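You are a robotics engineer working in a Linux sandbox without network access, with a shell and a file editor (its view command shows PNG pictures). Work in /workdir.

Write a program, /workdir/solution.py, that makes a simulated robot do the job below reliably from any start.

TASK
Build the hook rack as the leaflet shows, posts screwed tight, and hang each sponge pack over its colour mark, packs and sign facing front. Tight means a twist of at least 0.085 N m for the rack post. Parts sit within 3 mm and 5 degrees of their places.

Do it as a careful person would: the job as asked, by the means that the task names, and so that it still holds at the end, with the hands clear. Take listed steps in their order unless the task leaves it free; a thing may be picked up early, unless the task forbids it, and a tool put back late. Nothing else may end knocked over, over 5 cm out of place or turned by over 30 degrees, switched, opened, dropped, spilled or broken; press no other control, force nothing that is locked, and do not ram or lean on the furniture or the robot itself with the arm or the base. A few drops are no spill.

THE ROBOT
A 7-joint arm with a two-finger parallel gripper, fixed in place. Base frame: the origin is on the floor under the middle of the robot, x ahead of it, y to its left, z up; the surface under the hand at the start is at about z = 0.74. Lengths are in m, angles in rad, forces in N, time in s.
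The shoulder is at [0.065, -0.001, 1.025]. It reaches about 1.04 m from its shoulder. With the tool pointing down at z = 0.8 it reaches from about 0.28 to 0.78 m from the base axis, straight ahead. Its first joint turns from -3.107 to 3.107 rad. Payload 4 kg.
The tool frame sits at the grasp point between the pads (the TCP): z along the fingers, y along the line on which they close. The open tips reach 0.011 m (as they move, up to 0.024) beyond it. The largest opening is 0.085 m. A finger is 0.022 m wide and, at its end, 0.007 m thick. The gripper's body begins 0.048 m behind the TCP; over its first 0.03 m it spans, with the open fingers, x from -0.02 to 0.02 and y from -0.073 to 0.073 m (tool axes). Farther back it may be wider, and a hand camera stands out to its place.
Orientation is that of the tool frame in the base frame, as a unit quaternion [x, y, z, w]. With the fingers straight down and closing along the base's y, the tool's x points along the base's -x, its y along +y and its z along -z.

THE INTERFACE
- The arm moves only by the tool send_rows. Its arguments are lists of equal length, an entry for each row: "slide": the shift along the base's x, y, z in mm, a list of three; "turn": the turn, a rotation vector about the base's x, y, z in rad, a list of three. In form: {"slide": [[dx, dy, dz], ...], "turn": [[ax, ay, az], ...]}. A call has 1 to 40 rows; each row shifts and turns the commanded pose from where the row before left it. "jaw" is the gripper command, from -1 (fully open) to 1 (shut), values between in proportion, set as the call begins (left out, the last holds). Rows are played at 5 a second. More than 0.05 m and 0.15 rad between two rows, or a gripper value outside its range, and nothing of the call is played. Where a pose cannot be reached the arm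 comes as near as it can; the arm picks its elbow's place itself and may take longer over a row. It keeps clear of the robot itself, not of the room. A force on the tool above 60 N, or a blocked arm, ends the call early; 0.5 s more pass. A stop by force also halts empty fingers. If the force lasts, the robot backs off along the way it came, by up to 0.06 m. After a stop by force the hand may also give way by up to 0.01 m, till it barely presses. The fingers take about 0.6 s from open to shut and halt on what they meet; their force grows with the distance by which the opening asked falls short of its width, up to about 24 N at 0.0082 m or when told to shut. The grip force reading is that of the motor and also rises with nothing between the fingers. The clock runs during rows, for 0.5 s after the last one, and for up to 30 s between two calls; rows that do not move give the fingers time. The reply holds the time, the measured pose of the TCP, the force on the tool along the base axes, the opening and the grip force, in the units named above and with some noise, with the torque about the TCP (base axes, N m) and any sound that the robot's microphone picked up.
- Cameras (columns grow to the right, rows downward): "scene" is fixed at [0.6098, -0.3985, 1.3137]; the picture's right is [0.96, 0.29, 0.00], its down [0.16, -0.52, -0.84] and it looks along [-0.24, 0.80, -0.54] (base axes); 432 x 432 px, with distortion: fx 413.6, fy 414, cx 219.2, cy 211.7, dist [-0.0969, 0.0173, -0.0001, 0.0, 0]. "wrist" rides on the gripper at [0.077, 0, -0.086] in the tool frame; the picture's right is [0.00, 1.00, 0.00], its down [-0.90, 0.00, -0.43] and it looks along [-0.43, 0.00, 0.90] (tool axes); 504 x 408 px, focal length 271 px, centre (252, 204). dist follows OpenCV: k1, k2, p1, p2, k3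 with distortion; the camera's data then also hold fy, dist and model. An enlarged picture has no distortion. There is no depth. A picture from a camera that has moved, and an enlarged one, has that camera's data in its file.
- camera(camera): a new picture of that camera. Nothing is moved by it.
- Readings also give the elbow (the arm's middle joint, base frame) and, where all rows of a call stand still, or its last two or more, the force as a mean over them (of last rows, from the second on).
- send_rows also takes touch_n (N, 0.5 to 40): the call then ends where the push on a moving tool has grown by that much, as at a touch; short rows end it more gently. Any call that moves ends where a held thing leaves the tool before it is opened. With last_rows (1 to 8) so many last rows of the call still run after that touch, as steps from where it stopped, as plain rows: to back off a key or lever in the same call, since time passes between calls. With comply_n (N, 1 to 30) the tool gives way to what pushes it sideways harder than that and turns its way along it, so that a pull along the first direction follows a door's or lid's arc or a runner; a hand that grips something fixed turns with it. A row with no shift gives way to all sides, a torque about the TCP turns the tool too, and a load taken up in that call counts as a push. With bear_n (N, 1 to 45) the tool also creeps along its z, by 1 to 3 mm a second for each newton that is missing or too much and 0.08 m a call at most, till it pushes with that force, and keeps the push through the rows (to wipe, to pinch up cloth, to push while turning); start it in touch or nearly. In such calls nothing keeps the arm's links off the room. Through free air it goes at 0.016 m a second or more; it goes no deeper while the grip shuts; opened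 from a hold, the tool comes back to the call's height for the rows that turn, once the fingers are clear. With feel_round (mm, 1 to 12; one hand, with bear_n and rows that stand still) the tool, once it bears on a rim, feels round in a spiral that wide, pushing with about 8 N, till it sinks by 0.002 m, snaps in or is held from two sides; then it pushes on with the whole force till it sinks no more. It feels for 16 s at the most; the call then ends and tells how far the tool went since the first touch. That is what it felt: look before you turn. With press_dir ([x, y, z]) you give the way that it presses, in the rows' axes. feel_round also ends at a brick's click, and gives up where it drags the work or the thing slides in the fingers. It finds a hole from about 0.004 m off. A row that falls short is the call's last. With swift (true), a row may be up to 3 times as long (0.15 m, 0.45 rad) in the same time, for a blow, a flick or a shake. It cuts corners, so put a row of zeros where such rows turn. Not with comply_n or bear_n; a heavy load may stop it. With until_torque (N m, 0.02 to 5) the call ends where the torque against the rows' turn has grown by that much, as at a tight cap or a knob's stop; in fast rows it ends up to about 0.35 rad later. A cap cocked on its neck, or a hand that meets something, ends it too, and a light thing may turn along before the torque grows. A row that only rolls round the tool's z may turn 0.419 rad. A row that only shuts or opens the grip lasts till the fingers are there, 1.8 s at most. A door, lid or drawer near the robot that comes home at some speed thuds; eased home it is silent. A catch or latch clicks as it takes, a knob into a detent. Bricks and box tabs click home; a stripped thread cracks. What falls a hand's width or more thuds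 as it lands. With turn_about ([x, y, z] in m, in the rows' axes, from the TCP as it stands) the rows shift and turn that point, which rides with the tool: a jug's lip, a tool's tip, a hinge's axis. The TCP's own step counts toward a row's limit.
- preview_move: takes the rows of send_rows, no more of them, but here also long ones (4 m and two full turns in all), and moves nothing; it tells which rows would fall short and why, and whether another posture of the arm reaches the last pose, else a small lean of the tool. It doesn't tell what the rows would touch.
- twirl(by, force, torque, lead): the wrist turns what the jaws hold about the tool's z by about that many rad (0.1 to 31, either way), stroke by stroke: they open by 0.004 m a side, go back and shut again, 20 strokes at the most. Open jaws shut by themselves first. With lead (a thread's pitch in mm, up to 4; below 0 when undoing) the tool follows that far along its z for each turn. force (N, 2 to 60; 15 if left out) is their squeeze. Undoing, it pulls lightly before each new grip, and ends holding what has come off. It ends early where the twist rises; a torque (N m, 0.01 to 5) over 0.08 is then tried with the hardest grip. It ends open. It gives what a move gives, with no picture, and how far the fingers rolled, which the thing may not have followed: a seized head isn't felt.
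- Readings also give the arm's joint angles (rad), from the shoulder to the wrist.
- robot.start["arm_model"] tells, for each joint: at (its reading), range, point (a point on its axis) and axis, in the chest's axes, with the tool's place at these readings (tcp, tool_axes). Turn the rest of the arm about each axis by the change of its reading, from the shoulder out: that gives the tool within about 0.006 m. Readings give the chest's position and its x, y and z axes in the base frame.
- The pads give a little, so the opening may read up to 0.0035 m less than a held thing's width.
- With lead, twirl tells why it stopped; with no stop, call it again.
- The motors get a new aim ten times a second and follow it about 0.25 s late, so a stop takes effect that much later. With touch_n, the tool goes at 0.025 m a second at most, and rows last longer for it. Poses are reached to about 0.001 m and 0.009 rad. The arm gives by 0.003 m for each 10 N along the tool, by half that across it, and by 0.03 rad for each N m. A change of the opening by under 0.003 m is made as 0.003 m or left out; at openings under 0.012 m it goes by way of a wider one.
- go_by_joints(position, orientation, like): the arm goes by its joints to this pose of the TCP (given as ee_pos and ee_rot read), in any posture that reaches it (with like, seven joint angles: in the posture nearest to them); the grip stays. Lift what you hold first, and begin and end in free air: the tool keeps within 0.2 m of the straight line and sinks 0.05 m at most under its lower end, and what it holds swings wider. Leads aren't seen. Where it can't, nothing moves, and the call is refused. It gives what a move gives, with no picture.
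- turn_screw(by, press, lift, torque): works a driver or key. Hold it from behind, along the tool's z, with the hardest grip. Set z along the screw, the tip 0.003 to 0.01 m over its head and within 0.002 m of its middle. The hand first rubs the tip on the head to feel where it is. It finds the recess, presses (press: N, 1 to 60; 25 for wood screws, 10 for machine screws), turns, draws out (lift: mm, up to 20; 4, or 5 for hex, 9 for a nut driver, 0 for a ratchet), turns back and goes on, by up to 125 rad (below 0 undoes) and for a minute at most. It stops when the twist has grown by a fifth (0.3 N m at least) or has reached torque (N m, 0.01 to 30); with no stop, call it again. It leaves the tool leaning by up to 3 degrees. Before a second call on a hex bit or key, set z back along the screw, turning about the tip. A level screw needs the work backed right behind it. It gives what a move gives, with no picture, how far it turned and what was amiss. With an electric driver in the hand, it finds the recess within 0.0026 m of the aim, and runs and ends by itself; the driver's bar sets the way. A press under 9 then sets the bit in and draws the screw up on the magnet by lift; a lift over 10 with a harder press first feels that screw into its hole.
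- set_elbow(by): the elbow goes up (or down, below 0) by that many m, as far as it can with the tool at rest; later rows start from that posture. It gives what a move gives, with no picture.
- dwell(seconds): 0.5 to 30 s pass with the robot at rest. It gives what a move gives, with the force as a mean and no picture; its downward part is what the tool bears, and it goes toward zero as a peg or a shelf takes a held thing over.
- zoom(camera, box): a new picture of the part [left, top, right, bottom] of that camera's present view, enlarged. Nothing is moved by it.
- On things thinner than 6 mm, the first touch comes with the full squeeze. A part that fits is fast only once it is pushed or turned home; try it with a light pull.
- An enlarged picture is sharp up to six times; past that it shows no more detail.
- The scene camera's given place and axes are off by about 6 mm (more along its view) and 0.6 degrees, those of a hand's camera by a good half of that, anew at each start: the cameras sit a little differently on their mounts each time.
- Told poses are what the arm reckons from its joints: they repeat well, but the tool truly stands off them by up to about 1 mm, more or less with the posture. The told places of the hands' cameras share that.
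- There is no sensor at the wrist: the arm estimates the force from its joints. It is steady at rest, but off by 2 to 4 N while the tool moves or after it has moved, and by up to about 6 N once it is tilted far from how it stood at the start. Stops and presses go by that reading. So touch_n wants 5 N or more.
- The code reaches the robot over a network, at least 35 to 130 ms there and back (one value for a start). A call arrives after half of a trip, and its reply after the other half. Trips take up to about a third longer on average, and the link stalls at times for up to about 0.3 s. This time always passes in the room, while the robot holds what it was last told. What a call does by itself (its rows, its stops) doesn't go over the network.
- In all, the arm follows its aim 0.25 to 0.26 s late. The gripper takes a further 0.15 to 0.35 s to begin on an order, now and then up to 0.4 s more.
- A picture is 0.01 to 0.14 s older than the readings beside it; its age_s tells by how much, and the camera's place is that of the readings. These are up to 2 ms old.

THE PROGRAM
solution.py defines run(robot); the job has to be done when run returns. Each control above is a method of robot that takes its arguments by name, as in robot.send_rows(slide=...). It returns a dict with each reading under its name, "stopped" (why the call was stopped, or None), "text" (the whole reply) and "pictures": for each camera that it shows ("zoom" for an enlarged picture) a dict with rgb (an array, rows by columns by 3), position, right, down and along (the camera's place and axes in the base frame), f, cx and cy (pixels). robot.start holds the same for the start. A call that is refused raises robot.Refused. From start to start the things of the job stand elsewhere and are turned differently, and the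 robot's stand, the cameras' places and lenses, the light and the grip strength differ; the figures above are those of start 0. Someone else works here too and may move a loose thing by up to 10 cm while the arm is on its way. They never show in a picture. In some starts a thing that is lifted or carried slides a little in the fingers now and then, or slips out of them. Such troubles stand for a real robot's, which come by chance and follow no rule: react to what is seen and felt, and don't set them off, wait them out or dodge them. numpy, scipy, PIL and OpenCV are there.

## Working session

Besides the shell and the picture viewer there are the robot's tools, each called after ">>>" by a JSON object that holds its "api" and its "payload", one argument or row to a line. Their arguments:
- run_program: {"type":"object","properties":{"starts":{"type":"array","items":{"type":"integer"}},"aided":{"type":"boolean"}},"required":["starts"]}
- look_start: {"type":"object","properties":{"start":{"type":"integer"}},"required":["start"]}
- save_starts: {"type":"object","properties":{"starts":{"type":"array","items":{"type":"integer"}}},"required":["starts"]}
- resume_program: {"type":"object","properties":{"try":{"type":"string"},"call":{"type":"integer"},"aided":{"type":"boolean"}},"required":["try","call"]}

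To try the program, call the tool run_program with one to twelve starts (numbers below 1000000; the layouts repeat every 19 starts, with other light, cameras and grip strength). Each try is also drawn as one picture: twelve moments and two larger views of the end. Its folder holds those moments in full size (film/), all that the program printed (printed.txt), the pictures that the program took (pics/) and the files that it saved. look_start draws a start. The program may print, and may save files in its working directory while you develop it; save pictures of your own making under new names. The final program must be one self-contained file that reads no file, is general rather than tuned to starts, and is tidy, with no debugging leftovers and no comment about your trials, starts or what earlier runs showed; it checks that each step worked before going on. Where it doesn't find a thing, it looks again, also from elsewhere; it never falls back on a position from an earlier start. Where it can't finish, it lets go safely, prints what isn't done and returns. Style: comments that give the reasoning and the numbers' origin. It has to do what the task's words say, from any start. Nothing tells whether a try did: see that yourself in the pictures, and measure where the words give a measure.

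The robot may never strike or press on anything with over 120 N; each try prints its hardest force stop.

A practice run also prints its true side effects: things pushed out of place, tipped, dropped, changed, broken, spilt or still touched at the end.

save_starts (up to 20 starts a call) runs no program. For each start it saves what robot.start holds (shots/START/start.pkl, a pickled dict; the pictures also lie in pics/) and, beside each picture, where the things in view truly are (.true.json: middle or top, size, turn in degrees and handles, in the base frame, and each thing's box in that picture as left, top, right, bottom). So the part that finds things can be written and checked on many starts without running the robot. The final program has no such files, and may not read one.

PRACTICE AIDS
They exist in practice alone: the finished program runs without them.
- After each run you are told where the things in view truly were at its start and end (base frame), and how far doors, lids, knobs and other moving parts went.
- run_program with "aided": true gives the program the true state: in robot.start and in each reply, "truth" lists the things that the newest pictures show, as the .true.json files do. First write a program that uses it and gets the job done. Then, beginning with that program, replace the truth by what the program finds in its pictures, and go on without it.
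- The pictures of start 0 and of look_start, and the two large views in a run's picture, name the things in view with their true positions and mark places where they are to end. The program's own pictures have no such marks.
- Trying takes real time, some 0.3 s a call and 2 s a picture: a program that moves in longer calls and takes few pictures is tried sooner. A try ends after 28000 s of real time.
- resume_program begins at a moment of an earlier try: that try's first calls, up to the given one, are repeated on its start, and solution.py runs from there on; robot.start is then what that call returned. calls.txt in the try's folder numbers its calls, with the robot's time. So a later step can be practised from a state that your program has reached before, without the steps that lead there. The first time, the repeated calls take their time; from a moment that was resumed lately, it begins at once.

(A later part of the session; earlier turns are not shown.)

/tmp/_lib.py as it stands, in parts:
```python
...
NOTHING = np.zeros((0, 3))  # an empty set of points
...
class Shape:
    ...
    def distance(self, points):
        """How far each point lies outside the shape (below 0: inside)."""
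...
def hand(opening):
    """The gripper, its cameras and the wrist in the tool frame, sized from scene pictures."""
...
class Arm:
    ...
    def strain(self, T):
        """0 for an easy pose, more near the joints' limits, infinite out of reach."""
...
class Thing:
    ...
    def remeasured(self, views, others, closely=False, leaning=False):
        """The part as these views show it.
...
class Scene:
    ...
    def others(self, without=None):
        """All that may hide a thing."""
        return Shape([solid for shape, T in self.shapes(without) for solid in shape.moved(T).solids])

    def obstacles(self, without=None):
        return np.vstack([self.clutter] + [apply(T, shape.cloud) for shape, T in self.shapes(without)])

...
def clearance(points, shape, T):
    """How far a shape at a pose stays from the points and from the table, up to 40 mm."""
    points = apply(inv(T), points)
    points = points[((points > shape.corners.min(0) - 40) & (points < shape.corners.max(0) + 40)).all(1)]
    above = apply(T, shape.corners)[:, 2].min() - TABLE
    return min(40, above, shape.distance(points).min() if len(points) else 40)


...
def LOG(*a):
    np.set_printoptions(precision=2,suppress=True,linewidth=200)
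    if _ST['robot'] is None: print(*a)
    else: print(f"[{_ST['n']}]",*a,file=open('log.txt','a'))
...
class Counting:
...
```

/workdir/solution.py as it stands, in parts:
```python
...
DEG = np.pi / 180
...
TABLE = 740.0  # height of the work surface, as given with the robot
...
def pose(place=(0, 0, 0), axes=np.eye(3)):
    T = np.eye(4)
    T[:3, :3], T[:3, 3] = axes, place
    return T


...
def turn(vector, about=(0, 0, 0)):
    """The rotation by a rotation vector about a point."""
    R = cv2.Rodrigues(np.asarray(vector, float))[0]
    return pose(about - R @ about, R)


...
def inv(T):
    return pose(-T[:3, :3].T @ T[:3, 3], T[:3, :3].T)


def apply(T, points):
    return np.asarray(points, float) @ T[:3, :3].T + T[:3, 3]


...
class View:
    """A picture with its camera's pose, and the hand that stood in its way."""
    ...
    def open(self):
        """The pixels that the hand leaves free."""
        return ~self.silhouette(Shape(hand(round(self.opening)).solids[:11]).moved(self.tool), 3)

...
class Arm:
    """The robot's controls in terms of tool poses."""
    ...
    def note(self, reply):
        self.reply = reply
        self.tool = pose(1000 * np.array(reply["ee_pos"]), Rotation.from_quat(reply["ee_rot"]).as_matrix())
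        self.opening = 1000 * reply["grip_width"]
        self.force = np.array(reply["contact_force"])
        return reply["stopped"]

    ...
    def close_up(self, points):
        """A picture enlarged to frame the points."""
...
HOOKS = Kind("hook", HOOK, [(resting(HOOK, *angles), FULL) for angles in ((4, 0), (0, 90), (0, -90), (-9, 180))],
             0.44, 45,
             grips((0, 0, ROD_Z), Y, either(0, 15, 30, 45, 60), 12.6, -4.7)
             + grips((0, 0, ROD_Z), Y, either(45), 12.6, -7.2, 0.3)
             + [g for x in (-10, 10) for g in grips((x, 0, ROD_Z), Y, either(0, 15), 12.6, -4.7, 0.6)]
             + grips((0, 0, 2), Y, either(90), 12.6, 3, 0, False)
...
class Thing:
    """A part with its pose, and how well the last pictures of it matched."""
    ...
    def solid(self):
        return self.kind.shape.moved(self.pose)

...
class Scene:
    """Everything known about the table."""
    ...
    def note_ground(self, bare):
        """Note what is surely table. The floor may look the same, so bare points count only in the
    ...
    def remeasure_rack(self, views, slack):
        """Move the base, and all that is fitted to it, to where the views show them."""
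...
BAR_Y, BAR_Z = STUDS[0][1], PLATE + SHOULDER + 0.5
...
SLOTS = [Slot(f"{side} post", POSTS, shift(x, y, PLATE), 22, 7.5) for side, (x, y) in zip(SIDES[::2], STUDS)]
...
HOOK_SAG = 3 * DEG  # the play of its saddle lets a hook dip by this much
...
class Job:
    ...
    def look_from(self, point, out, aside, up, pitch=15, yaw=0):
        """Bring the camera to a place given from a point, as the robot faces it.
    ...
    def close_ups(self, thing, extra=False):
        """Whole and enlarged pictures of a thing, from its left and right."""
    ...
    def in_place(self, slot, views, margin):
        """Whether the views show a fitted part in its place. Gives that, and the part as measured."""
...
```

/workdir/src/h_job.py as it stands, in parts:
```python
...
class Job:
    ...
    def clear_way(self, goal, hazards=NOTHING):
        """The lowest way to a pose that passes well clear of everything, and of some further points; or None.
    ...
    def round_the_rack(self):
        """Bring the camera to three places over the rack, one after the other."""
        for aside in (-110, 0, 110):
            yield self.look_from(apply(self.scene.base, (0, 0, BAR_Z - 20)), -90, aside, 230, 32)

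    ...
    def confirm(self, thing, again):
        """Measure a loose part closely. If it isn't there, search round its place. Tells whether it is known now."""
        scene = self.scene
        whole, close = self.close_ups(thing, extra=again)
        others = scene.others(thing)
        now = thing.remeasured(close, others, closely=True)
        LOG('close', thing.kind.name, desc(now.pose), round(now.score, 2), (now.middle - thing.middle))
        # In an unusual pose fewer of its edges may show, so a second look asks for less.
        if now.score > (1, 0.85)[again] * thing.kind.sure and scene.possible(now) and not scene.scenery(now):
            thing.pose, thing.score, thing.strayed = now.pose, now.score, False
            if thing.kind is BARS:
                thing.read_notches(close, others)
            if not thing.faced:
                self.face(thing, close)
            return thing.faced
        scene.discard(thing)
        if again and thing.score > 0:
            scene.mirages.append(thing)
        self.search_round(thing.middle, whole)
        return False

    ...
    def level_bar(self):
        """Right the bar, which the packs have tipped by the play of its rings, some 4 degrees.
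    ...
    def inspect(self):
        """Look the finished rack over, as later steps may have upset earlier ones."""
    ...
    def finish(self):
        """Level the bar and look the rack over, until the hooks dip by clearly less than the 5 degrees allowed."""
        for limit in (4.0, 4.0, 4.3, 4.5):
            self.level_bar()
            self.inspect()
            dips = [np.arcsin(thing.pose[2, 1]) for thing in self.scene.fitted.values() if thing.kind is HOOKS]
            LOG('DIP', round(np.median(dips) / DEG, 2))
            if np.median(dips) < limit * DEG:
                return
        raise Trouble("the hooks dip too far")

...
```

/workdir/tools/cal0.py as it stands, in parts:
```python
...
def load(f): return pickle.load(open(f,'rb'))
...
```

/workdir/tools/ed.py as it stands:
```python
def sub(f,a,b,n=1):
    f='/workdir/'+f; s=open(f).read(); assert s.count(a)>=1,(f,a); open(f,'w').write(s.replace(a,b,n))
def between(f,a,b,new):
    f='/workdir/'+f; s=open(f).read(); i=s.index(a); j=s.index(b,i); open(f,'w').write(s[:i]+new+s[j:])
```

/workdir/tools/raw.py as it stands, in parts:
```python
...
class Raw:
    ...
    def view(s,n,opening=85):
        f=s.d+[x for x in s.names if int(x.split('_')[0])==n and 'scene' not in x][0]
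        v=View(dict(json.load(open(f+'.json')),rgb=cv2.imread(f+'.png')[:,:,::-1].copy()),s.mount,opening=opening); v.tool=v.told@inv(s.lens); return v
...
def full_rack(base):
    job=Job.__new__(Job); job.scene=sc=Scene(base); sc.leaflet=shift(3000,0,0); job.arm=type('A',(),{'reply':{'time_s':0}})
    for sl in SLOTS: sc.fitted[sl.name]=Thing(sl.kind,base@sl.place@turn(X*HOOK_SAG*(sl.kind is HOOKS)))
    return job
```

View /workdir/view/dip134.png

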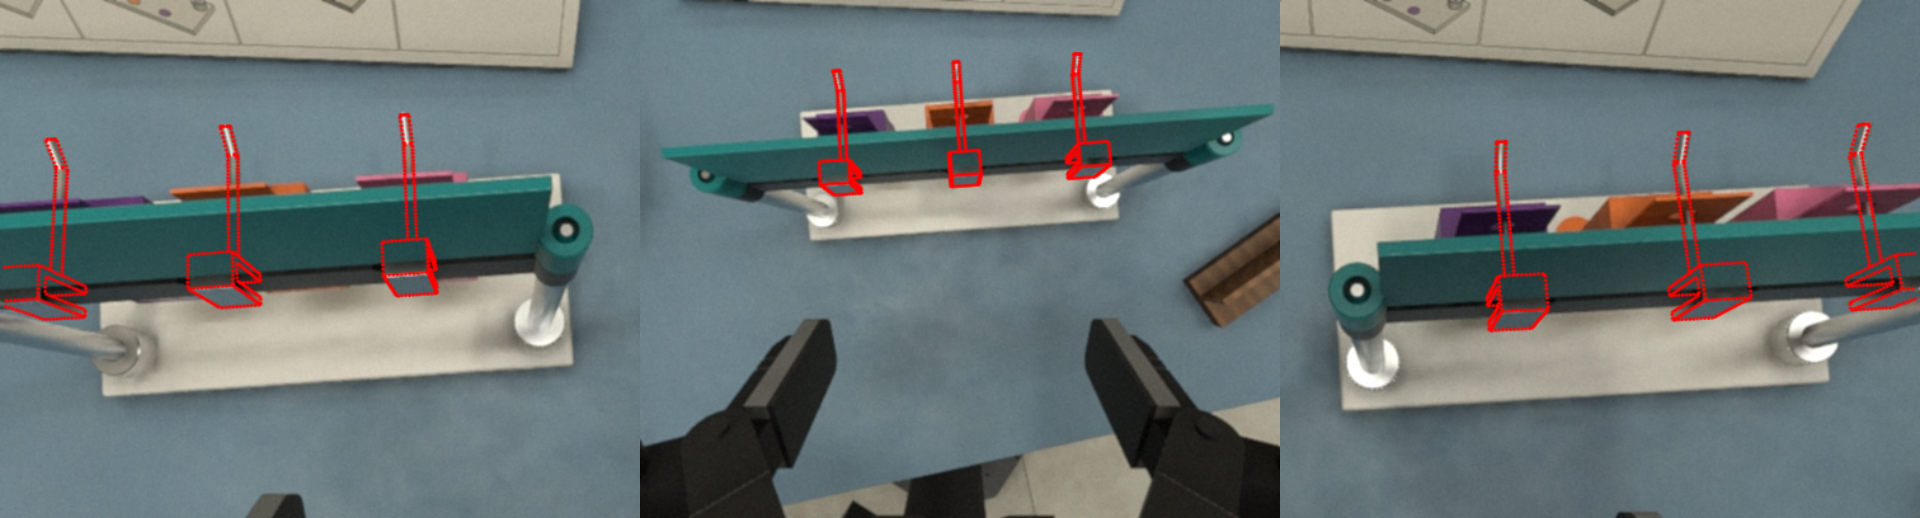

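```bash
cd /workdir && cat tools/tilt_probe.py; cat tools/build.sh; cat src/z_run.py; cat src/y_debug.py; sed -n 1,110p src/f_arm.py; grep -n "zoom" runs/058_start134/calls.txt | sed -n '/^5[0-2][0-9]:/p'
```

```text
def run(robot):
    T=robot.camera(camera="wrist")['truth']
    print([(t['name'].split()[-1],t.get('tilt'),t.get('foot_top_z')) for t in T if t['name'].split()[-1] in ('hook','sign','bar','pack')])
#!/bin/bash
cd /workdir; cat src/[a-z]_*.py > solution.py; python3 -c "import ast;ast.parse(open('solution.py').read())"; wc -l solution.py

RESUME=None
DRILL=None
def run(robot):
    global SETBACKS
    SETBACKS=5
    robot=Counting(robot)
    try:
        if RESUME:
            import base64,zlib
            d=_pk.loads(zlib.decompress(base64.b64decode(RESUME))); job=RESTORE(robot,d)
        else:
            job=Job(robot)
        _ST['job']=job
        ok=job.build()
        for k in range(DRILL[1] if DRILL else 0):
            if not ok: break
            LOG('DRILL',k); _ST['drops']=0
            thing=job.scene.fitted.pop(DRILL[0]); job.scene.loose.append(thing)
            try: job.park(thing)
            except Trouble as t: LOG('TROUBLE',t); job.setbacks+=1
            ok=job.build()
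        if not ok: job.give_up()
        print('DONE' if ok else ('NOT DONE',job.undone()[0].name if job.undone() else ''))
        SNAP(job,99); REPORT(job)
    except Exception:
        LOG(_tb.format_exc()); print(_tb.format_exc()[-300:])

import pickle as _pk, traceback as _tb
_ST={'robot':None,'n':0,'truth':[],'views':[]}
INJECT={}  # {'pack':0.3,'post':0.25,'sign':0.4,'bar':0.3,'hook':0.12,'max':2}
_RNG=np.random.default_rng()
def desc(T): return f"{T[:3,3].round(1)} yaw {bearing(T[:3,0])/DEG:.1f} z{T[:3,2].round(3)}"
def LOG(*a):
    np.set_printoptions(precision=2,suppress=True,linewidth=200)
    if _ST['robot'] is None: print(*a)
    else: print(f"[{_ST['n']}]",*a,file=open('log.txt','a'))
def MARK(s): LOG('MARK',s)
def KEEP(view,picture):
    if _ST['robot'] is not None:
        _pk.dump(dict(pic={k:v for k,v in picture.items() if k!='rgb'},jpg=cv2.imencode('.png',picture['rgb'])[1],tool=view.tool,opening=view.opening,mount=inv(view.told)@view.camera),open(f"v{_ST['n']:04d}.pkl",'wb'))
def TRUTH(t): return ''
class Counting:
    def __init__(s,r): s.r=r; s.start=r.start; s.Refused=r.Refused; _ST['robot']=r
    def __getattr__(s,k):
        f=getattr(s.r,k)
        def g(**kw):
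            _ST['n']+=1
            job=_ST.get('job')
            if k=='send_rows' and job is not None:
                if job.held is None: _ST['fuse']=None
                elif _ST.get('fuse') is None:
                    _ST['fuse']=int(_RNG.integers(22,48)) if _RNG.random()<INJECT.get(job.held.kind.name,0) and _ST.get('drops',0)<INJECT.get('max',99) else 10**6
                elif 'touch_n' not in kw or job.held.kind is PACKS:
                    n=len(kw['slide'])
                    if n>_ST['fuse'] and n>3:
                        m=max(1,_ST['fuse']); f(slide=kw['slide'][:m],turn=kw['turn'][:m]); _ST['n']+=1
                        r=f(slide=kw['slide'][m:m+3],turn=kw['turn'][m:m+3],jaw=float(1-(job.grip.width+12)/42.5))
                        _ST['fuse']=10**6; _ST['drops']=_ST.get('drops',0)+1
                        LOG('INJECT',job.held.kind.name,apply(inv(job.scene.base),1000*np.array(r['ee_pos'])).round())
                        return dict(r,stopped='test drop')
                    _ST['fuse']-=n
            return f(**kw)
        return g
def SNAP(job,i):
    K={k.name:k for k,_ in STOCK}
    def th(t): return (t.kind.name,t.pose,t.score,t.colour,t.faced)
    s=job.scene; a=job.arm
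    d=dict(n=_ST['n'],i=i,base=s.base,leaflet=s.leaflet,loose=[th(t) for t in s.loose],fitted={k:th(t) for k,t in s.fitted.items()},clutter=s.clutter.astype(np.float16),tc=s.table_colour,marks=job.mark_colours,ground=s.ground,strangers=s.strangers.astype(np.float16),
           arm={k:getattr(a,k) for k in ('shoulder','upper','fore','wrist','mount','lens')})
    _pk.dump(d,open(f'snap{i}_{job.setbacks}.pkl' if job.setbacks else f'snap{i}.pkl','wb')); LOG('SNAP',i,job.setbacks,'time',a.reply['time_s'])
def RESTORE(robot,d):
    K={k.name:k for k,_ in STOCK}
    def th(x):
        t=Thing(K[x[0]],x[1],x[2]); t.colour=x[3]; t.strayed=x[0]=='hook' and x[2]<0.55; t.faced=x[4] if len(x)>4 else t.faced; return t
    job=Job.__new__(Job); a=Arm.__new__(Arm); a.robot=job.robot=robot; a.__dict__.update(d['arm']); job.arm=a
    job.held=job.grip=job.hold=None; job.surveyed=True; job.home=d['base'][:3,3].copy(); job.setbacks=0; _ST['n']=d['n']
    if robot is not None:
        a.note(robot.send_rows(slide=[[0,0,0]],turn=[[0,0,0]])); a.whole=View(robot.camera(camera='wrist')['pictures']['wrist']); a.size=np.array([504,408])
    s=job.scene=Scene(d['base']); s.leaflet=d['leaflet']; s.first_things=[th(x) for x in d.get('first',[])]; s.first_views=[a.whole] if robot else []; s.loose=[th(x) for x in d['loose']]; s.fitted={k:th(x) for k,x in d['fitted'].items()}
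    s.clutter=d['clutter'].astype(float); s.table_colour=d['tc']; job.mark_colours=d['marks']
    s.strangers=d.get('strangers',d['clutter']).astype(float)
    if 'ground' in d: s.ground=d['ground']
    else: s.note_ground(np.zeros((0,3)))
    return job
def REPORT(job):
    job.look_from(apply(job.scene.base,(0,0,100)),-170,0,260,35)
    r=job.robot.camera(camera='wrist'); T=r.get('truth') or []; job.arm.view(r['pictures']['wrist'])
    b=[t for t in T if t['name']=='hook rack base']
    if not b: return
    B=pose(1000*np.array(b[0]['centre'])-11*Z)@turn(Z*b[0]['yaw']*DEG)
    LOG('TRUE',*[f"{t['name'].split()[-1]}{apply(inv(B),1000*np.array(t['centre'])).round().astype(int).tolist()}y{wrap((t['yaw']-b[0]['yaw'])*DEG)/DEG:.0f}t{t.get('tilt')}".replace(' ','') for t in T if t['name'].split()[-1] in ('hook','pack','sign','bar','post')])

def VARIANT(job,slot,route):
    v=_ST.get('variant'); arm=job.arm
    if not v or slot.kind is not SIGNS: return
    back=job.scene.base[:3,1]
    for dy,dz,tilt in v:
        arm.move(pose(dy*back+dz*Z)@turn(job.scene.base[:3,0]*tilt*DEG,apply(job.scene.base,(0,BAR_Y,BAR_Z+18)))@arm.tool,1.0)
        LOG('variant',dy,dz,tilt,(arm.force@job.scene.base[:3,:3]).round(1))
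def TILTS(job):
    r=job.robot.camera(camera='scene'); T=r.get('truth') or []
    LOG('TILTS',_ST.get('variant'),[(t['name'].split()[-1][0],t.get('tilt')) for t in T if t['name'].split()[-1] in ('hook','sign','bar')])

# ---------------------------------------------------------------- moving the arm

def tool_axes(yaw, pitch=0.0):
    """Fingers down with the camera on the side of yaw; pitch tips the fingers toward that side."""
    return (turn(Z * yaw) @ turn(-Y * pitch))[:3, :3] @ np.diag([1.0, -1.0, -1.0])


def tool_yaw(T):
    """The tool's turn about the vertical, whatever its lean."""
    return np.arctan2(T[1, 0] + T[0, 1], T[0, 0] - T[1, 1])


def glide(a, b, speed, spin=None, roll=0.0, bow=np.zeros(3)):
    """One pose a row from a to b, easing in and out. speed is the peak in mm a row.

    spin is the turn about the vertical, for when it isn't to go the short way round. roll may add a
    whole turn about the fingers. bow is how far the way's middle lies off the straight line.
    """
    spin = wrap(tool_yaw(b) - tool_yaw(a)) if spin is None else spin
    lean = rotvec(inv(a) @ turn(-Z * spin) @ b)
    way = b[:3, 3] - a[:3, 3]
    # A row may turn 0.15 rad; the easing's peak is 1.5 times its mean.
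    n = int(1.5 * max(np.linalg.norm(way + 2 * bow) / speed, (abs(spin) + abs(roll) + np.linalg.norm(lean)) / 0.14)) + 1
    shares = [t * t * (3 - 2 * t) for t in np.arange(1, n + 1) / n]
    return [pose(a[:3, 3] + s * way + 4 * s * (1 - s) * bow,
                 (turn(Z * spin * s) @ a @ turn(lean * s) @ turn(Z * roll * s))[:3, :3]) for s in shares]


LEAST_BACK = 30      # the hand starts and ends a grip at least this far back along its fingers
HIGH = TABLE + 350   # at this height the hand is well above everything, the leaflet too


class Arm:
    """The robot's controls in terms of tool poses."""

    def __init__(self, robot):
        self.robot = robot
        self.note(robot.start)
        model = robot.start["arm_model"]
        joints = 1000 * (np.array(model["point"]) + robot.start["chest position"])
        self.shoulder = np.array([*joints[0, :2], joints[1, 2]])
        self.upper, self.fore, self.wrist = (np.linalg.norm(a - b) for a, b in (
            (joints[1], joints[3]), (joints[3], joints[5]), (joints[5], self.tool[:3, 3])))
        self.mount = np.eye(4)  # how the wrist camera truly sits, seen from where it is told to
        self.whole = View(robot.start["pictures"]["wrist"])
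        self.size = np.array(self.whole.rgb.shape[1::-1])
        self.lens = inv(self.tool) @ self.whole.told

    def note(self, reply):
        self.reply = reply
        self.tool = pose(1000 * np.array(reply["ee_pos"]), Rotation.from_quat(reply["ee_rot"]).as_matrix())
        self.opening = 1000 * reply["grip_width"]
        self.force = np.array(reply["contact_force"])
        return reply["stopped"]

    def at(self, T, distance, angle):
        return np.linalg.norm((self.tool - T)[:3, 3]) < distance and np.linalg.norm(rotvec(self.tool @ inv(T))) < angle

    def azimuth(self, T):
        return bearing(T[:3, 3] - self.wrist * T[:3, 2] - self.shoulder)

    def posture(self, T):
        """The wrist's distance from the shoulder, and the last three joints' angles with the elbow on top."""
        x, z = T[:3, 0], T[:3, 2]
        span = T[:3, 3] - self.wrist * z - self.shoulder
        d = np.linalg.norm(span)
        out, aside = span / d, heading(bearing(span) + np.pi / 2)
        along = min((d * d + self.fore ** 2 - self.upper ** 2) / (2 * d * self.fore), 1)
        forearm = along * out - np.sqrt(max(1 - along ** 2, 0)) * cross(out, aside)
        hinge = unit(cross(forearm, z))
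        return (d, np.arctan2(-z @ aside, z @ cross(aside, forearm)), angle_between(forearm, z),
                np.arctan2(x @ hinge, x @ cross(z, hinge)))

    def cramped(self, T):
        """By how much a pose is too near the robot to be easy; 50 mm nearer still it can't be reached."""
        wrist, tcp = T[:3, 3] - self.wrist * T[:3, 2] - self.shoulder, T[:2, 3] - self.shoulder[:2]
        return max(0, 370 - np.linalg.norm(wrist), 230 - np.linalg.norm(tcp))

    def strain(self, T):
        """0 for an easy pose, more near the joints' limits, infinite out of reach."""
        (d, twist, bend, roll), cramped = self.posture(T), self.cramped(T)
        # The wrist bends by 2.04 at most, and flips over if it is led past straight.
        if cramped > 50 or d > self.upper + self.fore - 12 or not 0.25 < bend < 1.9 or abs(twist) > 2.1:
            return np.inf
        # A straight elbow makes the joints whirl; the last joint stops at 3.05.
        return (max(cramped, d - 690) / 30 + max(0, 0.5 - bend) * 4 + max(0, bend - 1.6) * 3
                + max(0, abs(twist) - 1.3) * 2 + max(0, abs(roll) - 2.3) * 1.5)

    def can_follow(self, poses, lent):
        """Whether all are within reach, without winding up the last joint by more than the elbow has lent it."""
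        rolls = np.abs(np.unwrap([self.reply["joint angles"][6], *(self.posture(T)[3] for T in poses)]))
        # It may set out from a pose that is a little past what is taken to be within reach.
        first = next((i for i, T in enumerate(poses[:8]) if self.strain(T) < np.inf), 0)
        return (rolls[-1] < 3.25 and rolls.max() <= max(3.1 + lent, rolls[-1])
                and all(self.strain(T) < np.inf for T in poses[first:]))

    def raise_elbow(self):
        """The elbow drifts sideways as the hand turns, until some joint meets its limit."""
        if abs(self.reply["joint angles"][2]) > 0.7 and abs(self.posture(self.tool)[3]) < 2.8:
            t, q, T = self.reply['time_s'], self.reply['joint angles'], self.tool  #DBG
            self.note(self.robot.set_elbow(by=0.3))
            LOG('elbow', round(self.reply['time_s'] - t, 1), q, self.reply['joint angles'], (self.tool - T)[:3, 3])

    @property
    def flipped(self):
        _, _, elbow, _, twist, bend, _ = self.reply["joint angles"]
        return abs(elbow) > 2.2 or abs(twist) > 2.4 or bend < 0

    def play(self, poses, rest=2, **options):
500:500 1203.6 s zoom
502:502 1205.9 s zoom
504:504 1208.3 s zoom
515:515 1250.2 s zoom
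517:517 1252.6 s zoom
519:519 1255.0 s zoom
```

```bash
cd /workdir && cat > /tmp/mkprobe.py <<'EOF'
exec(open('/workdir/tools/raw.py').read())
r=Raw('058_start134',(542,308,126))
job=full_rack(r.base)
V=[r.view(n) for n in (508,510,512)]
job.scene.remeasure_rack(V,1)
src=''.join(open(f).read() for f in sorted(glob.glob('/workdir/src/[a-y]_*.py')))
st=load('/workdir/shots/1/start.pkl')
class R: start=st
a=Arm(R)
src+=f'''
def run(robot):
    robot=Counting(robot)
    job=Job.__new__(Job); a=Arm.__new__(Arm); a.robot=job.robot=robot; job.arm=a
    a.shoulder=np.array({a.shoulder.tolist()}); a.upper,a.fore,a.wrist={float(a.upper),float(a.fore),float(a.wrist)}
    a.mount=np.array({r.mount.tolist()}); a.lens=np.array({a.lens.tolist()})
    job.held=job.grip=job.hold=None; job.surveyed=True; job.setbacks=0
    a.note(robot.send_rows(slide=[[0,0,0]],turn=[[0,0,0]])); a.whole=View(robot.camera(camera='wrist')['pictures']['wrist']); a.size=np.array([504,408])
    base=np.array({job.scene.base.tolist()})
    job.scene=sc=Scene(base); sc.note_ground(np.zeros((0,3)))
    T=robot.camera(camera="scene")['truth']
    for t in T:
        if t['name'].split()[-1] in ('hook','bar','sign') or 'leaf' in t['name']: print(t)
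    L=[t for t in T if 'leaf' in t['name']][0]
    sc.leaflet=pose((*(1000*np.array(L['centre'][:2])),TABLE))@turn(Z*L['yaw']*DEG)
    for sl in SLOTS: sc.fitted[sl.name]=Thing(sl.kind,base@sl.place@turn(X*HOOK_SAG*(sl.kind is HOOKS)))
    for sl in SLOTS:
        if sl.kind is HOOKS:
            V=job.close_ups(sc.fitted[sl.name],extra=True)[1]
            for W in (V,V[:2]):
                g,now=job.in_place(sl,W,1.6); print(sl.name,len(W),round(np.arcsin(now.pose[2,1])/DEG,2),round(now.score,2))
    corners=np.vstack([t.solid.corners for t in sc.fitted.values() if t.kind is HOOKS])
    V=[]
    for aside in (-110,0,110):
        job.look_from(apply(base,(0,0,BAR_Z-20)),90,aside,230,0); V.append(a.close_up(corners)); print(apply(inv(base),V[-1].eye))
    for sl in SLOTS:
        if sl.kind is HOOKS:
            g,now=job.in_place(sl,V,1.6); print('front',sl.name,round(np.arcsin(now.pose[2,1])/DEG,2),round(now.score,2))
'''
open('/workdir/solution.py','w').write(src)
EOF
python3 /tmp/mkprobe.py; ls shots | tr '\n' ' '; grep -n "LEAFLET" src/c_models.py
```

```text
cal [-0.51  1.3   4.78] [541.87 308.07 739.52] yaw 126.31 z[0. 0. 1.] 0.851425972121598
rack [-0.5  -0.46 -0.25] 0.12 0.65 0.0
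0 1 10 11 118 12 13 14 15 16 17 18 2 200 201 202 203 204 205 206 207 208 209 210 211 212 213 214 215 216 217 218 219 220 221 222 223 224 225 226 227 228 229 230 231 232 233 234 235 236 237 238 239 240 241 242 243 244 245 246 247 248 249 250 251 252 253 254 255 256 257 258 259 3 4 5 6 7 8 9 51:LEAFLET = Shape([rod((0, 0, 0), (0, 192, 265), (210, 1))], step=6)
52:LEAFLET_FOOT = Shape([rod((0, 0, 0), (0, 58, 80), (210, 1))], step=6)  # what pictures of the table show of it
```

```bash
cd /workdir && python3 - <<'EOF'
import json,glob
for f in glob.glob('/workdir/shots/1/**/*.true.json',recursive=True):
    d=json.load(open(f)); d=d if isinstance(d,list) else d.get('things',d)
    for t in d: print(f[-22:],t['name'],t.get('centre'),t.get('yaw'),t.get('size'))
EOF
sed -n 45,56p src/c_models.py; grep -n "leaflet" src/g_scene.py
```

```text
cs/000_wrist.true.json hook rack base [0.542, 0.308, 0.751] 126.0 [0.29, 0.12, 0.022]
cs/000_wrist.true.json notched bar [0.367, 0.169, 0.749] -37.0 [0.268, 0.017, 0.018]
cs/000_wrist.true.json saddle hook [0.567, 0.018, 0.771] -22.0 [0.016, 0.071, 0.022]
cs/000_wrist.true.json saddle hook [0.608, 0.001, 0.771] -22.0 [0.016, 0.071, 0.022]
cs/000_wrist.true.json saddle hook [0.65, -0.016, 0.771] -22.0 [0.016, 0.071, 0.022]
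cs/000_wrist.true.json pink sponge pack [0.309, 0.378, 0.785] -41.0 [0.044, 0.03, 0.09]
cs/000_wrist.true.json orange sponge pack [0.326, 0.466, 0.785] -81.0 [0.044, 0.03, 0.09]
cs/000_wrist.true.json purple sponge pack [0.236, 0.346, 0.785] -4.0 [0.044, 0.03, 0.09]
cs/000_wrist.true.json hook rack sign [0.431, 0.227, 0.766] -50.0 [0.268, 0.017, 0.052]
cs/000_wrist.true.json rack post [0.72, 0.2, 0.818] 125.0 [0.03, 0.03, 0.157]
cs/000_wrist.true.json rack post [0.773, 0.133, 0.75] 39.0 [0.03, 0.03, 0.157]
cs/000_wrist.true.json address label [0.285, 0.582, 0.815] -45.0 [0.06, 0.04, 0.0]
cs/000_scene.true.json hook rack base [0.542, 0.308, 0.751] 126.0 [0.29, 0.12, 0.022]
cs/000_scene.true.json notched bar [0.367, 0.169, 0.749] -37.0 [0.268, 0.017, 0.018]
cs/000_scene.true.json saddle hook [0.567, 0.018, 0.771] -22.0 [0.016, 0.071, 0.022]
cs/000_scene.true.json saddle hook [0.608, 0.001, 0.771] -22.0 [0.016, 0.071, 0.022]
cs/000_scene.true.json saddle hook [0.65, -0.016, 0.771] -22.0 [0.016, 0.071, 0.022]
cs/000_scene.true.json pink sponge pack [0.309, 0.378, 0.785] -41.0 [0.044, 0.03, 0.09]
cs/000_scene.true.json orange sponge pack [0.326, 0.466, 0.785] -81.0 [0.044, 0.03, 0.09]
cs/000_scene.true.json purple sponge pack [0.236, 0.346, 0.785] -4.0 [0.044, 0.03, 0.09]
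cs/000_scene.true.json hook rack sign [0.431, 0.227, 0.766] -50.0 [0.268, 0.017, 0.052]
cs/000_scene.true.json rack post [0.72, 0.2, 0.818] 125.0 [0.03, 0.03, 0.157]
cs/000_scene.true.json rack post [0.773, 0.133, 0.75] 39.0 [0.03, 0.03, 0.157]
cs/000_scene.true.json address label [0.285, 0.582, 0.815] -45.0 [0.06, 0.04, 0.0]
              box((-8, 8), (3.3, 6.3), (-19, 0)), rod((0, -6.3, ROD_Z), (0, BEND_Y, ROD_Z), 1.75),
              rod((0, BEND_Y, ROD_Z), HOOK_TIP, 1.75)], step=1.5)
# A pack is 44 x 30 mm, but its rounded edges show 0.4 mm further in.
PACK = Shape([box((-21.6, 21.6), (-14.6, 14.6), (0, 59.7)), box((-17.7, 17.7), (-0.75, 0.75), (59.7, 90))],
             [circle((0, y, HOLE_Z), 5, Y, step=1.2) for y in (-0.75, 0.75)])
HOLDER = Shape([box((-65, 65), (-35, 20), (0, 12)), box((-65, 65), (-3, 3), (12, RAIL))], step=4)
LEAFLET = Shape([rod((0, 0, 0), (0, 192, 265), (210, 1))], step=6)
LEAFLET_FOOT = Shape([rod((0, 0, 0), (0, 58, 80), (210, 1))], step=6)  # what pictures of the table show of it


def fingertip(opening):
    """How far the tips reach beyond the TCP: 11 mm when open, more as the 57.5 mm links swing in."""
252:        self.leaflet = None
277:        return ([(BASE, self.base)] + [(LEAFLET, self.leaflet)] * (self.leaflet is not None)
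288:        """A match that reaches well into the table or the base, or lies in the leaflet's sheet, is a false one."""
290:        if np.mean(LEAFLET.distance(apply(inv(self.leaflet), points)) < 3.5) > 0.2:
312:        rectangle that the standing things span; the leaflet stands square to the table's edges."""
314:        corners = np.vstack([s.corners for s in [*standing, BASE.moved(self.base), LEAFLET.moved(self.leaflet)]])
316:        spanned, square = apply(inv(self.leaflet), corners)[:, :2], apply(inv(self.leaflet), bare)[:, :2]
338:        others = sum((thing.solid for thing in self.loose), LEAFLET.moved(self.leaflet))
391:        points, heaps = points[LEAFLET.distance(apply(inv(self.leaflet), points)) > 45], []
```

```bash
cd /workdir && f=$(ls runs/*_start1/snap0.pkl runs/*_start115/snap0.pkl 2>/dev/null | tail -1); echo $f; python3 - "$f" <<'EOF'
import sys,re
s=open('/tmp/mkprobe.py').read()
s=s.replace("    L=[t for t in T if 'leaf' in t['name']][0]\n","")
s=s.replace("pose((*(1000*np.array(L['centre'][:2])),TABLE))@turn(Z*L['yaw']*DEG)","np.array({load('/workdir/%s')['leaflet'].tolist()})"%sys.argv[1])
open('/tmp/mkprobe.py','w').write(s)
EOF
python3 /tmp/mkprobe.py; tail -32 solution.py | grep leaflet
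```

```text
runs/045_start115/snap0.pkl
cal [-0.51  1.3   4.78] [541.87 308.07 739.52] yaw 126.31 z[0. 0. 1.] 0.851425972121598
rack [-0.5  -0.46 -0.25] 0.12 0.65 0.0
    sc.leaflet=np.array([[0.49943674181460507, 0.8663409816111616, -0.004030447446684754, 637.5749489315615], [-0.8663420759349275, 0.49944690409584835, 0.0020487688577274944, 440.9280885741073], [0.0037879269226657186, 0.0024685157648728687, 0.9999897789675388, 740.7250772431894], [0.0, 0.0, 0.0, 1.0]])
```

>>> {"api": "resume_program", "payload": {
  "try": "058_start134",
  "call": 519,
  "aided": true
}}

```text
start 134: the program crashed; ended at 1256 s after 2 calls; force stops 0; side effects: none; picture: runs/061_start134/film.png
truly, at the start (base frame, m): hook rack base middle [0.542, 0.308, 0.751], turned 126.0 degrees; notched bar middle [0.367, 0.169, 0.749], turned -37.0 degrees; saddle hook middle [0.567, 0.018, 0.771], turned -22.0 degrees; saddle hook middle [0.608, 0.001, 0.771], turned -22.0 degrees; saddle hook middle [0.65, -0.016, 0.771], turned -22.0 degrees; pink sponge pack middle [0.309, 0.378, 0.785], turned -41.0 degrees; orange sponge pack middle [0.326, 0.466, 0.785], turned -81.0 degrees; purple sponge pack middle [0.236, 0.346, 0.785], turned -4.0 degrees; hook rack sign middle [0.431, 0.227, 0.766], turned -50.0 degrees; rack post middle [0.72, 0.2, 0.818], turned 125.0 degrees; rack post middle [0.773, 0.133, 0.75], turned 39.0 degrees; address label middle [0.285, 0.582, 0.815], turned -45.0 degrees
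truly, at the end (base frame, m): hook rack base middle [0.542, 0.308, 0.751], turned 126.0 degrees; notched bar middle [0.514, 0.288, 0.881], turned -54.0 degrees; saddle hook middle [0.58, 0.249, 0.877], turned 126.0 degrees; saddle hook middle [0.538, 0.305, 0.877], turned 126.0 degrees; saddle hook middle [0.497, 0.361, 0.877], turned 126.0 degrees; pink sponge pack middle [0.583, 0.251, 0.838], turned 126.0 degrees; orange sponge pack middle [0.542, 0.307, 0.838], turned 126.0 degrees; purple sponge pack middle [0.5, 0.363, 0.838], turned 126.0 degrees; hook rack sign middle [0.514, 0.288, 0.916], turned 126.0 degrees; rack post middle [0.588, 0.187, 0.831], turned 129.0 degrees; rack post middle [0.44, 0.388, 0.831], turned -58.0 degrees; address label middle [0.285, 0.582, 0.815], turned -45.0 degrees; label feeder middle [0.33, 0.626, 0.777], turned -45.0 degrees; mascara box middle [0.177, 0.53, 0.751], turned -45.0 degrees; face powder box middle [0.11, 0.449, 0.752], turned -45.0 degrees; hook rack leaflet middle [0.72, 0.488, 0.873], turned -60.0 degrees
Traceback (most recent call last):
  File "solution.py", line 2495, in run
    job.scene=sc=Scene(base); sc.note_ground(np.zeros((0,3)))
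                              ~~~~~~~~~~~~~~^^^^^^^^^^^^^^^^^
  File "solution.py", line 1246, in note_ground
    corners = np.vstack([s.corners for s in [*standing, BASE.moved(self.base), LEAFLET.moved(self.leaflet)]])
                                                                               ~~~~~~~~~~~~~^^^^^^^^^^^^^^
  File "solution.py", line 139, in moved
    return Shape([(T @ P, half, is_round) for P, half, is_round in self.solids])
                   ~~^~~
ValueError: matmul: Input operand 0 does not have enough dimensions (has 0, gufunc core with signature (n?,k),(k,m?)->(n?,m?) requires 1)
```

```bash
cd /workdir && python3 - <<'EOF'
s=open('/tmp/mkprobe.py').read()
s=s.replace("job.scene=sc=Scene(base); sc.note_ground(np.zeros((0,3)))","job.scene=sc=Scene(base)")
s=s.replace("    for sl in SLOTS: sc.fitted","    sc.note_ground(np.zeros((0,3)))\n    for sl in SLOTS: sc.fitted")
open('/tmp/mkprobe.py','w').write(s)
EOF
python3 /tmp/mkprobe.py
```

```text
cal [-0.51  1.3   4.78] [541.87 308.07 739.52] yaw 126.31 z[0. 0. 1.] 0.851425972121598
rack [-0.5  -0.46 -0.25] 0.12 0.65 0.0
```

>>> {"api": "resume_program", "payload": {
  "try": "058_start134",
  "call": 519,
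  "aided": true
}}

```text
start 134: the program ran to its end; ended at 1295 s after 36 calls; force stops 0; side effects: none; picture: runs/062_start134/film.png
truly, at the start (base frame, m): hook rack base middle [0.542, 0.308, 0.751], turned 126.0 degrees; notched bar middle [0.367, 0.169, 0.749], turned -37.0 degrees; saddle hook middle [0.567, 0.018, 0.771], turned -22.0 degrees; saddle hook middle [0.608, 0.001, 0.771], turned -22.0 degrees; saddle hook middle [0.65, -0.016, 0.771], turned -22.0 degrees; pink sponge pack middle [0.309, 0.378, 0.785], turned -41.0 degrees; orange sponge pack middle [0.326, 0.466, 0.785], turned -81.0 degrees; purple sponge pack middle [0.236, 0.346, 0.785], turned -4.0 degrees; hook rack sign middle [0.431, 0.227, 0.766], turned -50.0 degrees; rack post middle [0.72, 0.2, 0.818], turned 125.0 degrees; rack post middle [0.773, 0.133, 0.75], turned 39.0 degrees; address label middle [0.285, 0.582, 0.815], turned -45.0 degrees
truly, at the end (base frame, m): hook rack base middle [0.542, 0.308, 0.751], turned 126.0 degrees; notched bar middle [0.514, 0.288, 0.881], turned -54.0 degrees; saddle hook middle [0.58, 0.249, 0.877], turned 126.0 degrees; saddle hook middle [0.538, 0.305, 0.877], turned 126.0 degrees; saddle hook middle [0.497, 0.361, 0.877], turned 126.0 degrees; pink sponge pack middle [0.583, 0.251, 0.838], turned 126.0 degrees; orange sponge pack middle [0.542, 0.307, 0.838], turned 126.0 degrees; purple sponge pack middle [0.5, 0.363, 0.838], turned 126.0 degrees; hook rack sign middle [0.514, 0.288, 0.916], turned 126.0 degrees; rack post middle [0.588, 0.187, 0.831], turned 129.0 degrees; rack post middle [0.44, 0.388, 0.831], turned -58.0 degrees; hook rack leaflet middle [0.72, 0.488, 0.873], turned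 -60.0 degrees; address label middle [0.285, 0.582, 0.815], turned -45.0 degrees; label feeder middle [0.33, 0.626, 0.777], turned -45.0 degrees; mascara box middle [0.177, 0.53, 0.751], turned -45.0 degrees
{'name': 'notched bar', 'centre': [0.514, 0.288, 0.881], 'size': [0.268, 0.017, 0.018], 'yaw': -54.0, 'tilt': 0, 'foot_top_z': [0.872, 0.89]}
{'name': 'saddle hook', 'centre': [0.58, 0.249, 0.877], 'size': [0.016, 0.071, 0.022], 'yaw': 126.0, 'tilt': 4, 'foot_top_z': [0.863, 0.89]}
{'name': 'saddle hook', 'centre': [0.538, 0.305, 0.877], 'size': [0.016, 0.071, 0.022], 'yaw': 126.0, 'tilt': 4, 'foot_top_z': [0.863, 0.89]}
{'name': 'saddle hook', 'centre': [0.497, 0.361, 0.877], 'size': [0.016, 0.071, 0.022], 'yaw': 126.0, 'tilt': 4, 'foot_top_z': [0.864, 0.89]}
{'name': 'hook rack sign', 'centre': [0.514, 0.288, 0.916], 'size': [0.268, 0.017, 0.052], 'yaw': 126.0, 'tilt': 0, 'foot_top_z': [0.89, 0.942]}
{'name': 'hook rack leaflet', 'centre': [0.72, 0.488, 0.873], 'size': [0.42, 0.193, 0.265], 'yaw': -60.0, 'tilt': 0, 'foot_top_z': [0.74, 1.005]}
left hook 3 3.31 0.63
left hook 2 3.37 0.6
middle hook 3 3.47 0.61
middle hook 2 3.59 0.62
right hook 3 3.46 0.63
right hook 2 3.49 0.6
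[-115.33  -78.88  338.92]
[ -6.3  -86.14 339.13]
[104.77 -93.58 338.91]
front left hook 3.38 0.58
front middle hook 3.47 0.61
front right hook 3.7 0.56
```

```bash
cd /workdir && cp tools/final_v4.py solution.py && grep -n "def free_hand" -A40 src/h_job.py; sed -n 110,175p src/f_arm.py; tail -3 runs/058_start132/calls.txt
```

```text
684:    def free_hand(self):
685-        """Leave the hand empty and clear after a setback."""
686-        arm, thing = self.arm, self.held
687-        if self.holding():
688-            thing.pose = arm.tool @ self.hold
689-            if any(self.nearly_in(thing, slot) for slot in self.undone() if slot.kind is thing.kind is PACKS):
690-                return self.let_go()  # it is on its hook, which would come along
691-            tool, points = inv(self.hold), self.scene.obstacles(thing)
692-            for rest in self.rests(thing):
693-                routes = [[P @ turn(Z * spin) for P in route]
694-                          for route in self.parking(thing, rest, thing.kind.grips) for spin in thing.kind.spins]
695-                _, route = self.first_clear(thing.kind, tool, self.ranked(tool, routes), points,
696-                                            arm.opening, arm.opening + RELEASE)
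697-                if route and self.clear_way(route[0] @ tool):
698-                    self.reach(route[0] @ tool)
699-                    break
700-            self.follow([shift(z=TABLE - arm.tool[2, 3]) @ arm.tool @ self.hold], 5)
701-            self.let_go()
702-            # It may have slid far in the fingers, so its height is better told by the table.
703-            thing.pose = shift(z=TABLE - thing.solid.corners[:, 2].min()) @ thing.pose
704-            return
705-        if thing:  # it has dropped, most likely onto the table below
706-            T = arm.tool @ self.hold
707-            thing.pose = pose((*T[:2, 3], TABLE)) @ turn(Z * bearing(T[:3, 0])) @ thing.kind.rests[0][0]
708-            self.held, thing.faced, thing.score = None, not thing.kind.front, 0.0
709-            arm.jaws(self.grip.gap)
710-        arm.move(arm.drawn_back(arm.tool, 60), 10)
711-        if thing and any(np.linalg.norm((P - thing.pose)[:2, 3]) < 50 for P in self.scene.perches(thing.kind)):
712-            self.look_in_rack(thing)
713-
714-    def look_in_rack(self, thing):
715-        """See whether the rack has caught a part that dropped over it."""
716-        scene, views = self.scene, [self.arm.picture() for _ in self.round_the_rack()]
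717-        scene.loose.remove(thing)
718-        for found in scene.identify(views, thing.kind, 1, [(scene.perches(thing.kind), True)]):
719-            thing.pose = found.pose
720-        scene.loose.append(thing)
721-
722-    def check_doubts(self):
723-        """Look closely at the parts that have dropped, or that matched only weakly from afar."""
724-        for _ in range(5):
    def play(self, poses, rest=2, **options):
        """Go through the poses, one a row, then rest for some rows. Tells why it was stopped."""
        poses = [self.tool, *poses]
        poses += poses[-1:] * rest
        slides = [(b[:3, 3] - a[:3, 3]).tolist() for a, b in zip(poses, poses[1:])]
        turns = [rotvec(b @ inv(a)).tolist() for a, b in zip(poses, poses[1:])]
        for i in range(0, len(slides), 40):
            stopped = self.note(self.robot.send_rows(slide=slides[i:i + 40], turn=turns[i:i + 40], **options))
            if stopped:
                LOG('stopped', self.tool[:3, 3], self.force, self.opening, stopped[:90], self.reply.get('sound'))
                return stopped
        return None

    def move(self, goal, speed=20, **options):
        return self.play(glide(self.tool, goal, speed), **options)

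    def jaws(self, opening):
        self.play([], rest=1, jaw=float(np.clip(1 - opening / 42.5, -1, 1)))

    def view(self, picture):
        view = View(picture, self.mount, opening=self.opening)
        view.tool = view.told @ inv(self.lens)
        KEEP(view, picture)
        return view

    def zoom(self, low, high):
        return self.robot.zoom(camera="wrist", box=np.round([*low, *high]).astype(int).tolist())["pictures"]["zoom"]

    def picture(self):
        return self.view(self.robot.camera(camera="wrist")["pictures"]["wrist"])

    def close_up(self, points):
        """A picture enlarged to frame the points."""
        self.whole.told = self.tool @ self.lens
        self.whole.remount(self.mount)
        pixels = np.clip(self.whole.project(points)[0], 0, self.size)
        half = self.size / 2 * np.clip(((np.ptp(pixels, axis=0) + 24) / self.size).max(), 0.25, 1)
        middle = np.clip((pixels.min(0) + pixels.max(0)) / 2, half, self.size - half)
        return self.view(self.zoom(middle - half, middle + half))

    def mosaic(self):
        """The whole view twice as fine, put together from its enlarged quarters."""
        half = self.size / 2
        tiles = [[self.zoom(half * (i, j), half * (i + 1, j + 1)) for i in (0, 1)] for j in (0, 1)]
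        return self.view(dict(tiles[0][0], rgb=stitch(*(tile["rgb"] for row in tiles for tile in row))))

    def viewpoint(self, eye, yaw, pitch):
        """The tool pose that puts the camera at a place: further out if that is too near, leant if it is too far."""
        T = pose(axes=tool_axes(yaw, pitch * DEG))
        T, out = pose(eye - (T @ self.lens)[:3, 3]) @ T, pose(10 * heading(bearing(eye - self.shoulder)))
        while self.cramped(T):
            T = out @ T
        return self.within_reach(T, (T @ self.lens)[:3, 3])

    def within_reach(self, T, about):
        """The pose, leant in or out about a point as far as the arm needs to reach it with ease."""
        axis = np.cross(heading(bearing(about - self.shoulder)), Z)
        leans = sorted(range(-20, 45, 4), key=abs)
        return min((turn(axis * lean * DEG, about) @ T for lean in leans), key=lambda P: max(self.strain(P), 0.3))

    def drawn_back(self, T, by):
        """The pose drawn back along the fingers by that much, or as far as the arm's reach allows."""
        poses = [T @ shift(z=-back) for back in np.linspace(by, LEAST_BACK, 5)]
        return min(poses, key=lambda P: max(self.strain(P), 0.8))

    def unwind(self):
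487 1029.3 s zoom
488 1031.6 s send_rows
489 1031.6 s zoom
```

```bash
cd /workdir && python3 - <<'EOF'
exec(open('/workdir/tools/ed.py').read())
sub('src/h_job.py','''        for limit in (4.0, 4.0, 4.3, 4.5):
            self.level_bar()
            self.inspect()
            dips = [np.arcsin(thing.pose[2, 1]) for thing in self.scene.fitted.values() if thing.kind is HOOKS]
            LOG('DIP', round(np.median(dips) / DEG, 2))
            if np.median(dips) < limit * DEG:
                return
''','''        scene = self.scene

        def dip(hooks):
            return np.median([np.arcsin(hook.pose[2, 1]) for hook in hooks]) / DEG

        for limit in (4.0, 4.0, 4.3, 4.5):
            self.level_bar()
            self.inspect()
            hooks = [thing for thing in scene.fitted.values() if thing.kind is HOOKS]
            if dip(hooks) > limit:  # from behind, the sign hides most of them; so each is looked at from all round
                hooks = [hook.remeasured(self.close_ups(hook, extra=True)[1], scene.others(hook), closely=True)
                         for hook in hooks]
            LOG('DIP', round(dip(hooks), 2))
            if dip(hooks) <= limit:
                return self.look_from(scene.base[:3, 3], -90, 0, 440, 22)  # this takes the hand well clear
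''')
EOF
cat > /tmp/t.py <<'EOF'
exec(open('/workdir/tools/raw.py').read())
for s in list(range(19))+list(range(200,260,3)):
    st=load(f'/workdir/shots/{s}/start.pkl')
    class R: start=st
    a=Arm(R)
    d=json.load(open(glob.glob(f'/workdir/shots/{s}/**/000_scene.true.json',recursive=True)[0])); d=d if isinstance(d,list) else d['things']
    b=[t for t in d if t['name'].endswith('rack base')][0]
    base=pose((*(1000*np.array(b['centre'][:2])),TABLE))@turn(Z*b['yaw']*DEG)
    job=full_rack(base); job.arm=a; job.held=None
    got=[]
    def travel(T,h=NOTHING):
        assert job.clear_way(T,h); a.tool=T
    job.travel=travel
    for _ in job.round_the_rack(): pass
    c0=clearance(job.scene.obstacles(),hand(85),a.tool)
    job.look_from(base[:3,3],-90,0,440,22)
    P=job.scene.obstacles(); c=hand(85).distance(apply(inv(a.tool),P)).min()
    print(s,round(c0),round(c),round(a.strain(a.tool),1),end=' | ')
EOF
python3 /tmp/t.py
```

```text
0 40 187 0.0 | 1 40 143 0.0 | 2 40 188 0.0 | Traceback (most recent call last):
  File "/tmp/t.py", line 16, in <module>
    job.look_from(base[:3,3],-90,0,440,22)
    ~~~~~~~~~~~~~^^^^^^^^^^^^^^^^^^^^^^^^^
  File "/tmp/_lib.py", line 1572, in look_from
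    self.travel(T, hazards)
    ~~~~~~~~~~~^^^^^^^^^^^^
  File "/tmp/t.py", line 12, in travel
    assert job.clear_way(T,h); a.tool=T
           ~~~~~~~~~~~~~^^^^^
AssertionError
```

```bash
cd /workdir && sed -i 's/        assert job.clear_way(T,h); a.tool=T/        a.reply["joint angles"][6]=a.posture(a.tool)[3]\n        if not (job.clear_way(T,h) or job.clear_way(T)): print("NOWAY",a.tool[:3,3],T[:3,3],a.posture(a.tool),a.posture(T),a.strain(T),[round(a.posture(P)[2],2) for P in glide(a.tool,T,25)])\n        a.tool=T/' /tmp/t.py && python3 /tmp/t.py
```

```text
0 40 187 0.0 | 1 40 143 0.0 | 2 40 188 0.0 | 3 40 191 0.0 | 4 40 174 0.0 | 5 40 180 0.0 | 6 40 182 0.0 | 7 40 190 0.0 | 8 40 187 0.0 | 9 40 184 0.0 | 10 40 142 0.0 | 11 40 191 0.0 | 12 40 191 0.0 | 13 40 190 0.0 | 14 40 181 0.0 | 15 40 180 0.0 | 16 40 132 0.0 | 17 40 181 0.0 | 18 40 191 0.0 | 200 40 142 0.0 | 203 40 191 0.0 | 206 40 132 0.0 | 209 40 187 0.0 | 212 40 191 0.0 | 215 40 182 0.0 | 218 40 185 0.0 | 221 40 191 0.0 | 224 40 180 0.0 | 227 40 191 0.0 | 230 40 188 0.0 | 233 40 180 0.0 | 236 40 187 0.0 | 239 40 191 0.0 | 242 40 182 0.0 | 245 40 181 0.0 | 248 40 143 0.0 | 251 40 174 0.0 | 254 40 191 0.0 | 257 40 142 0.0 | 
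```

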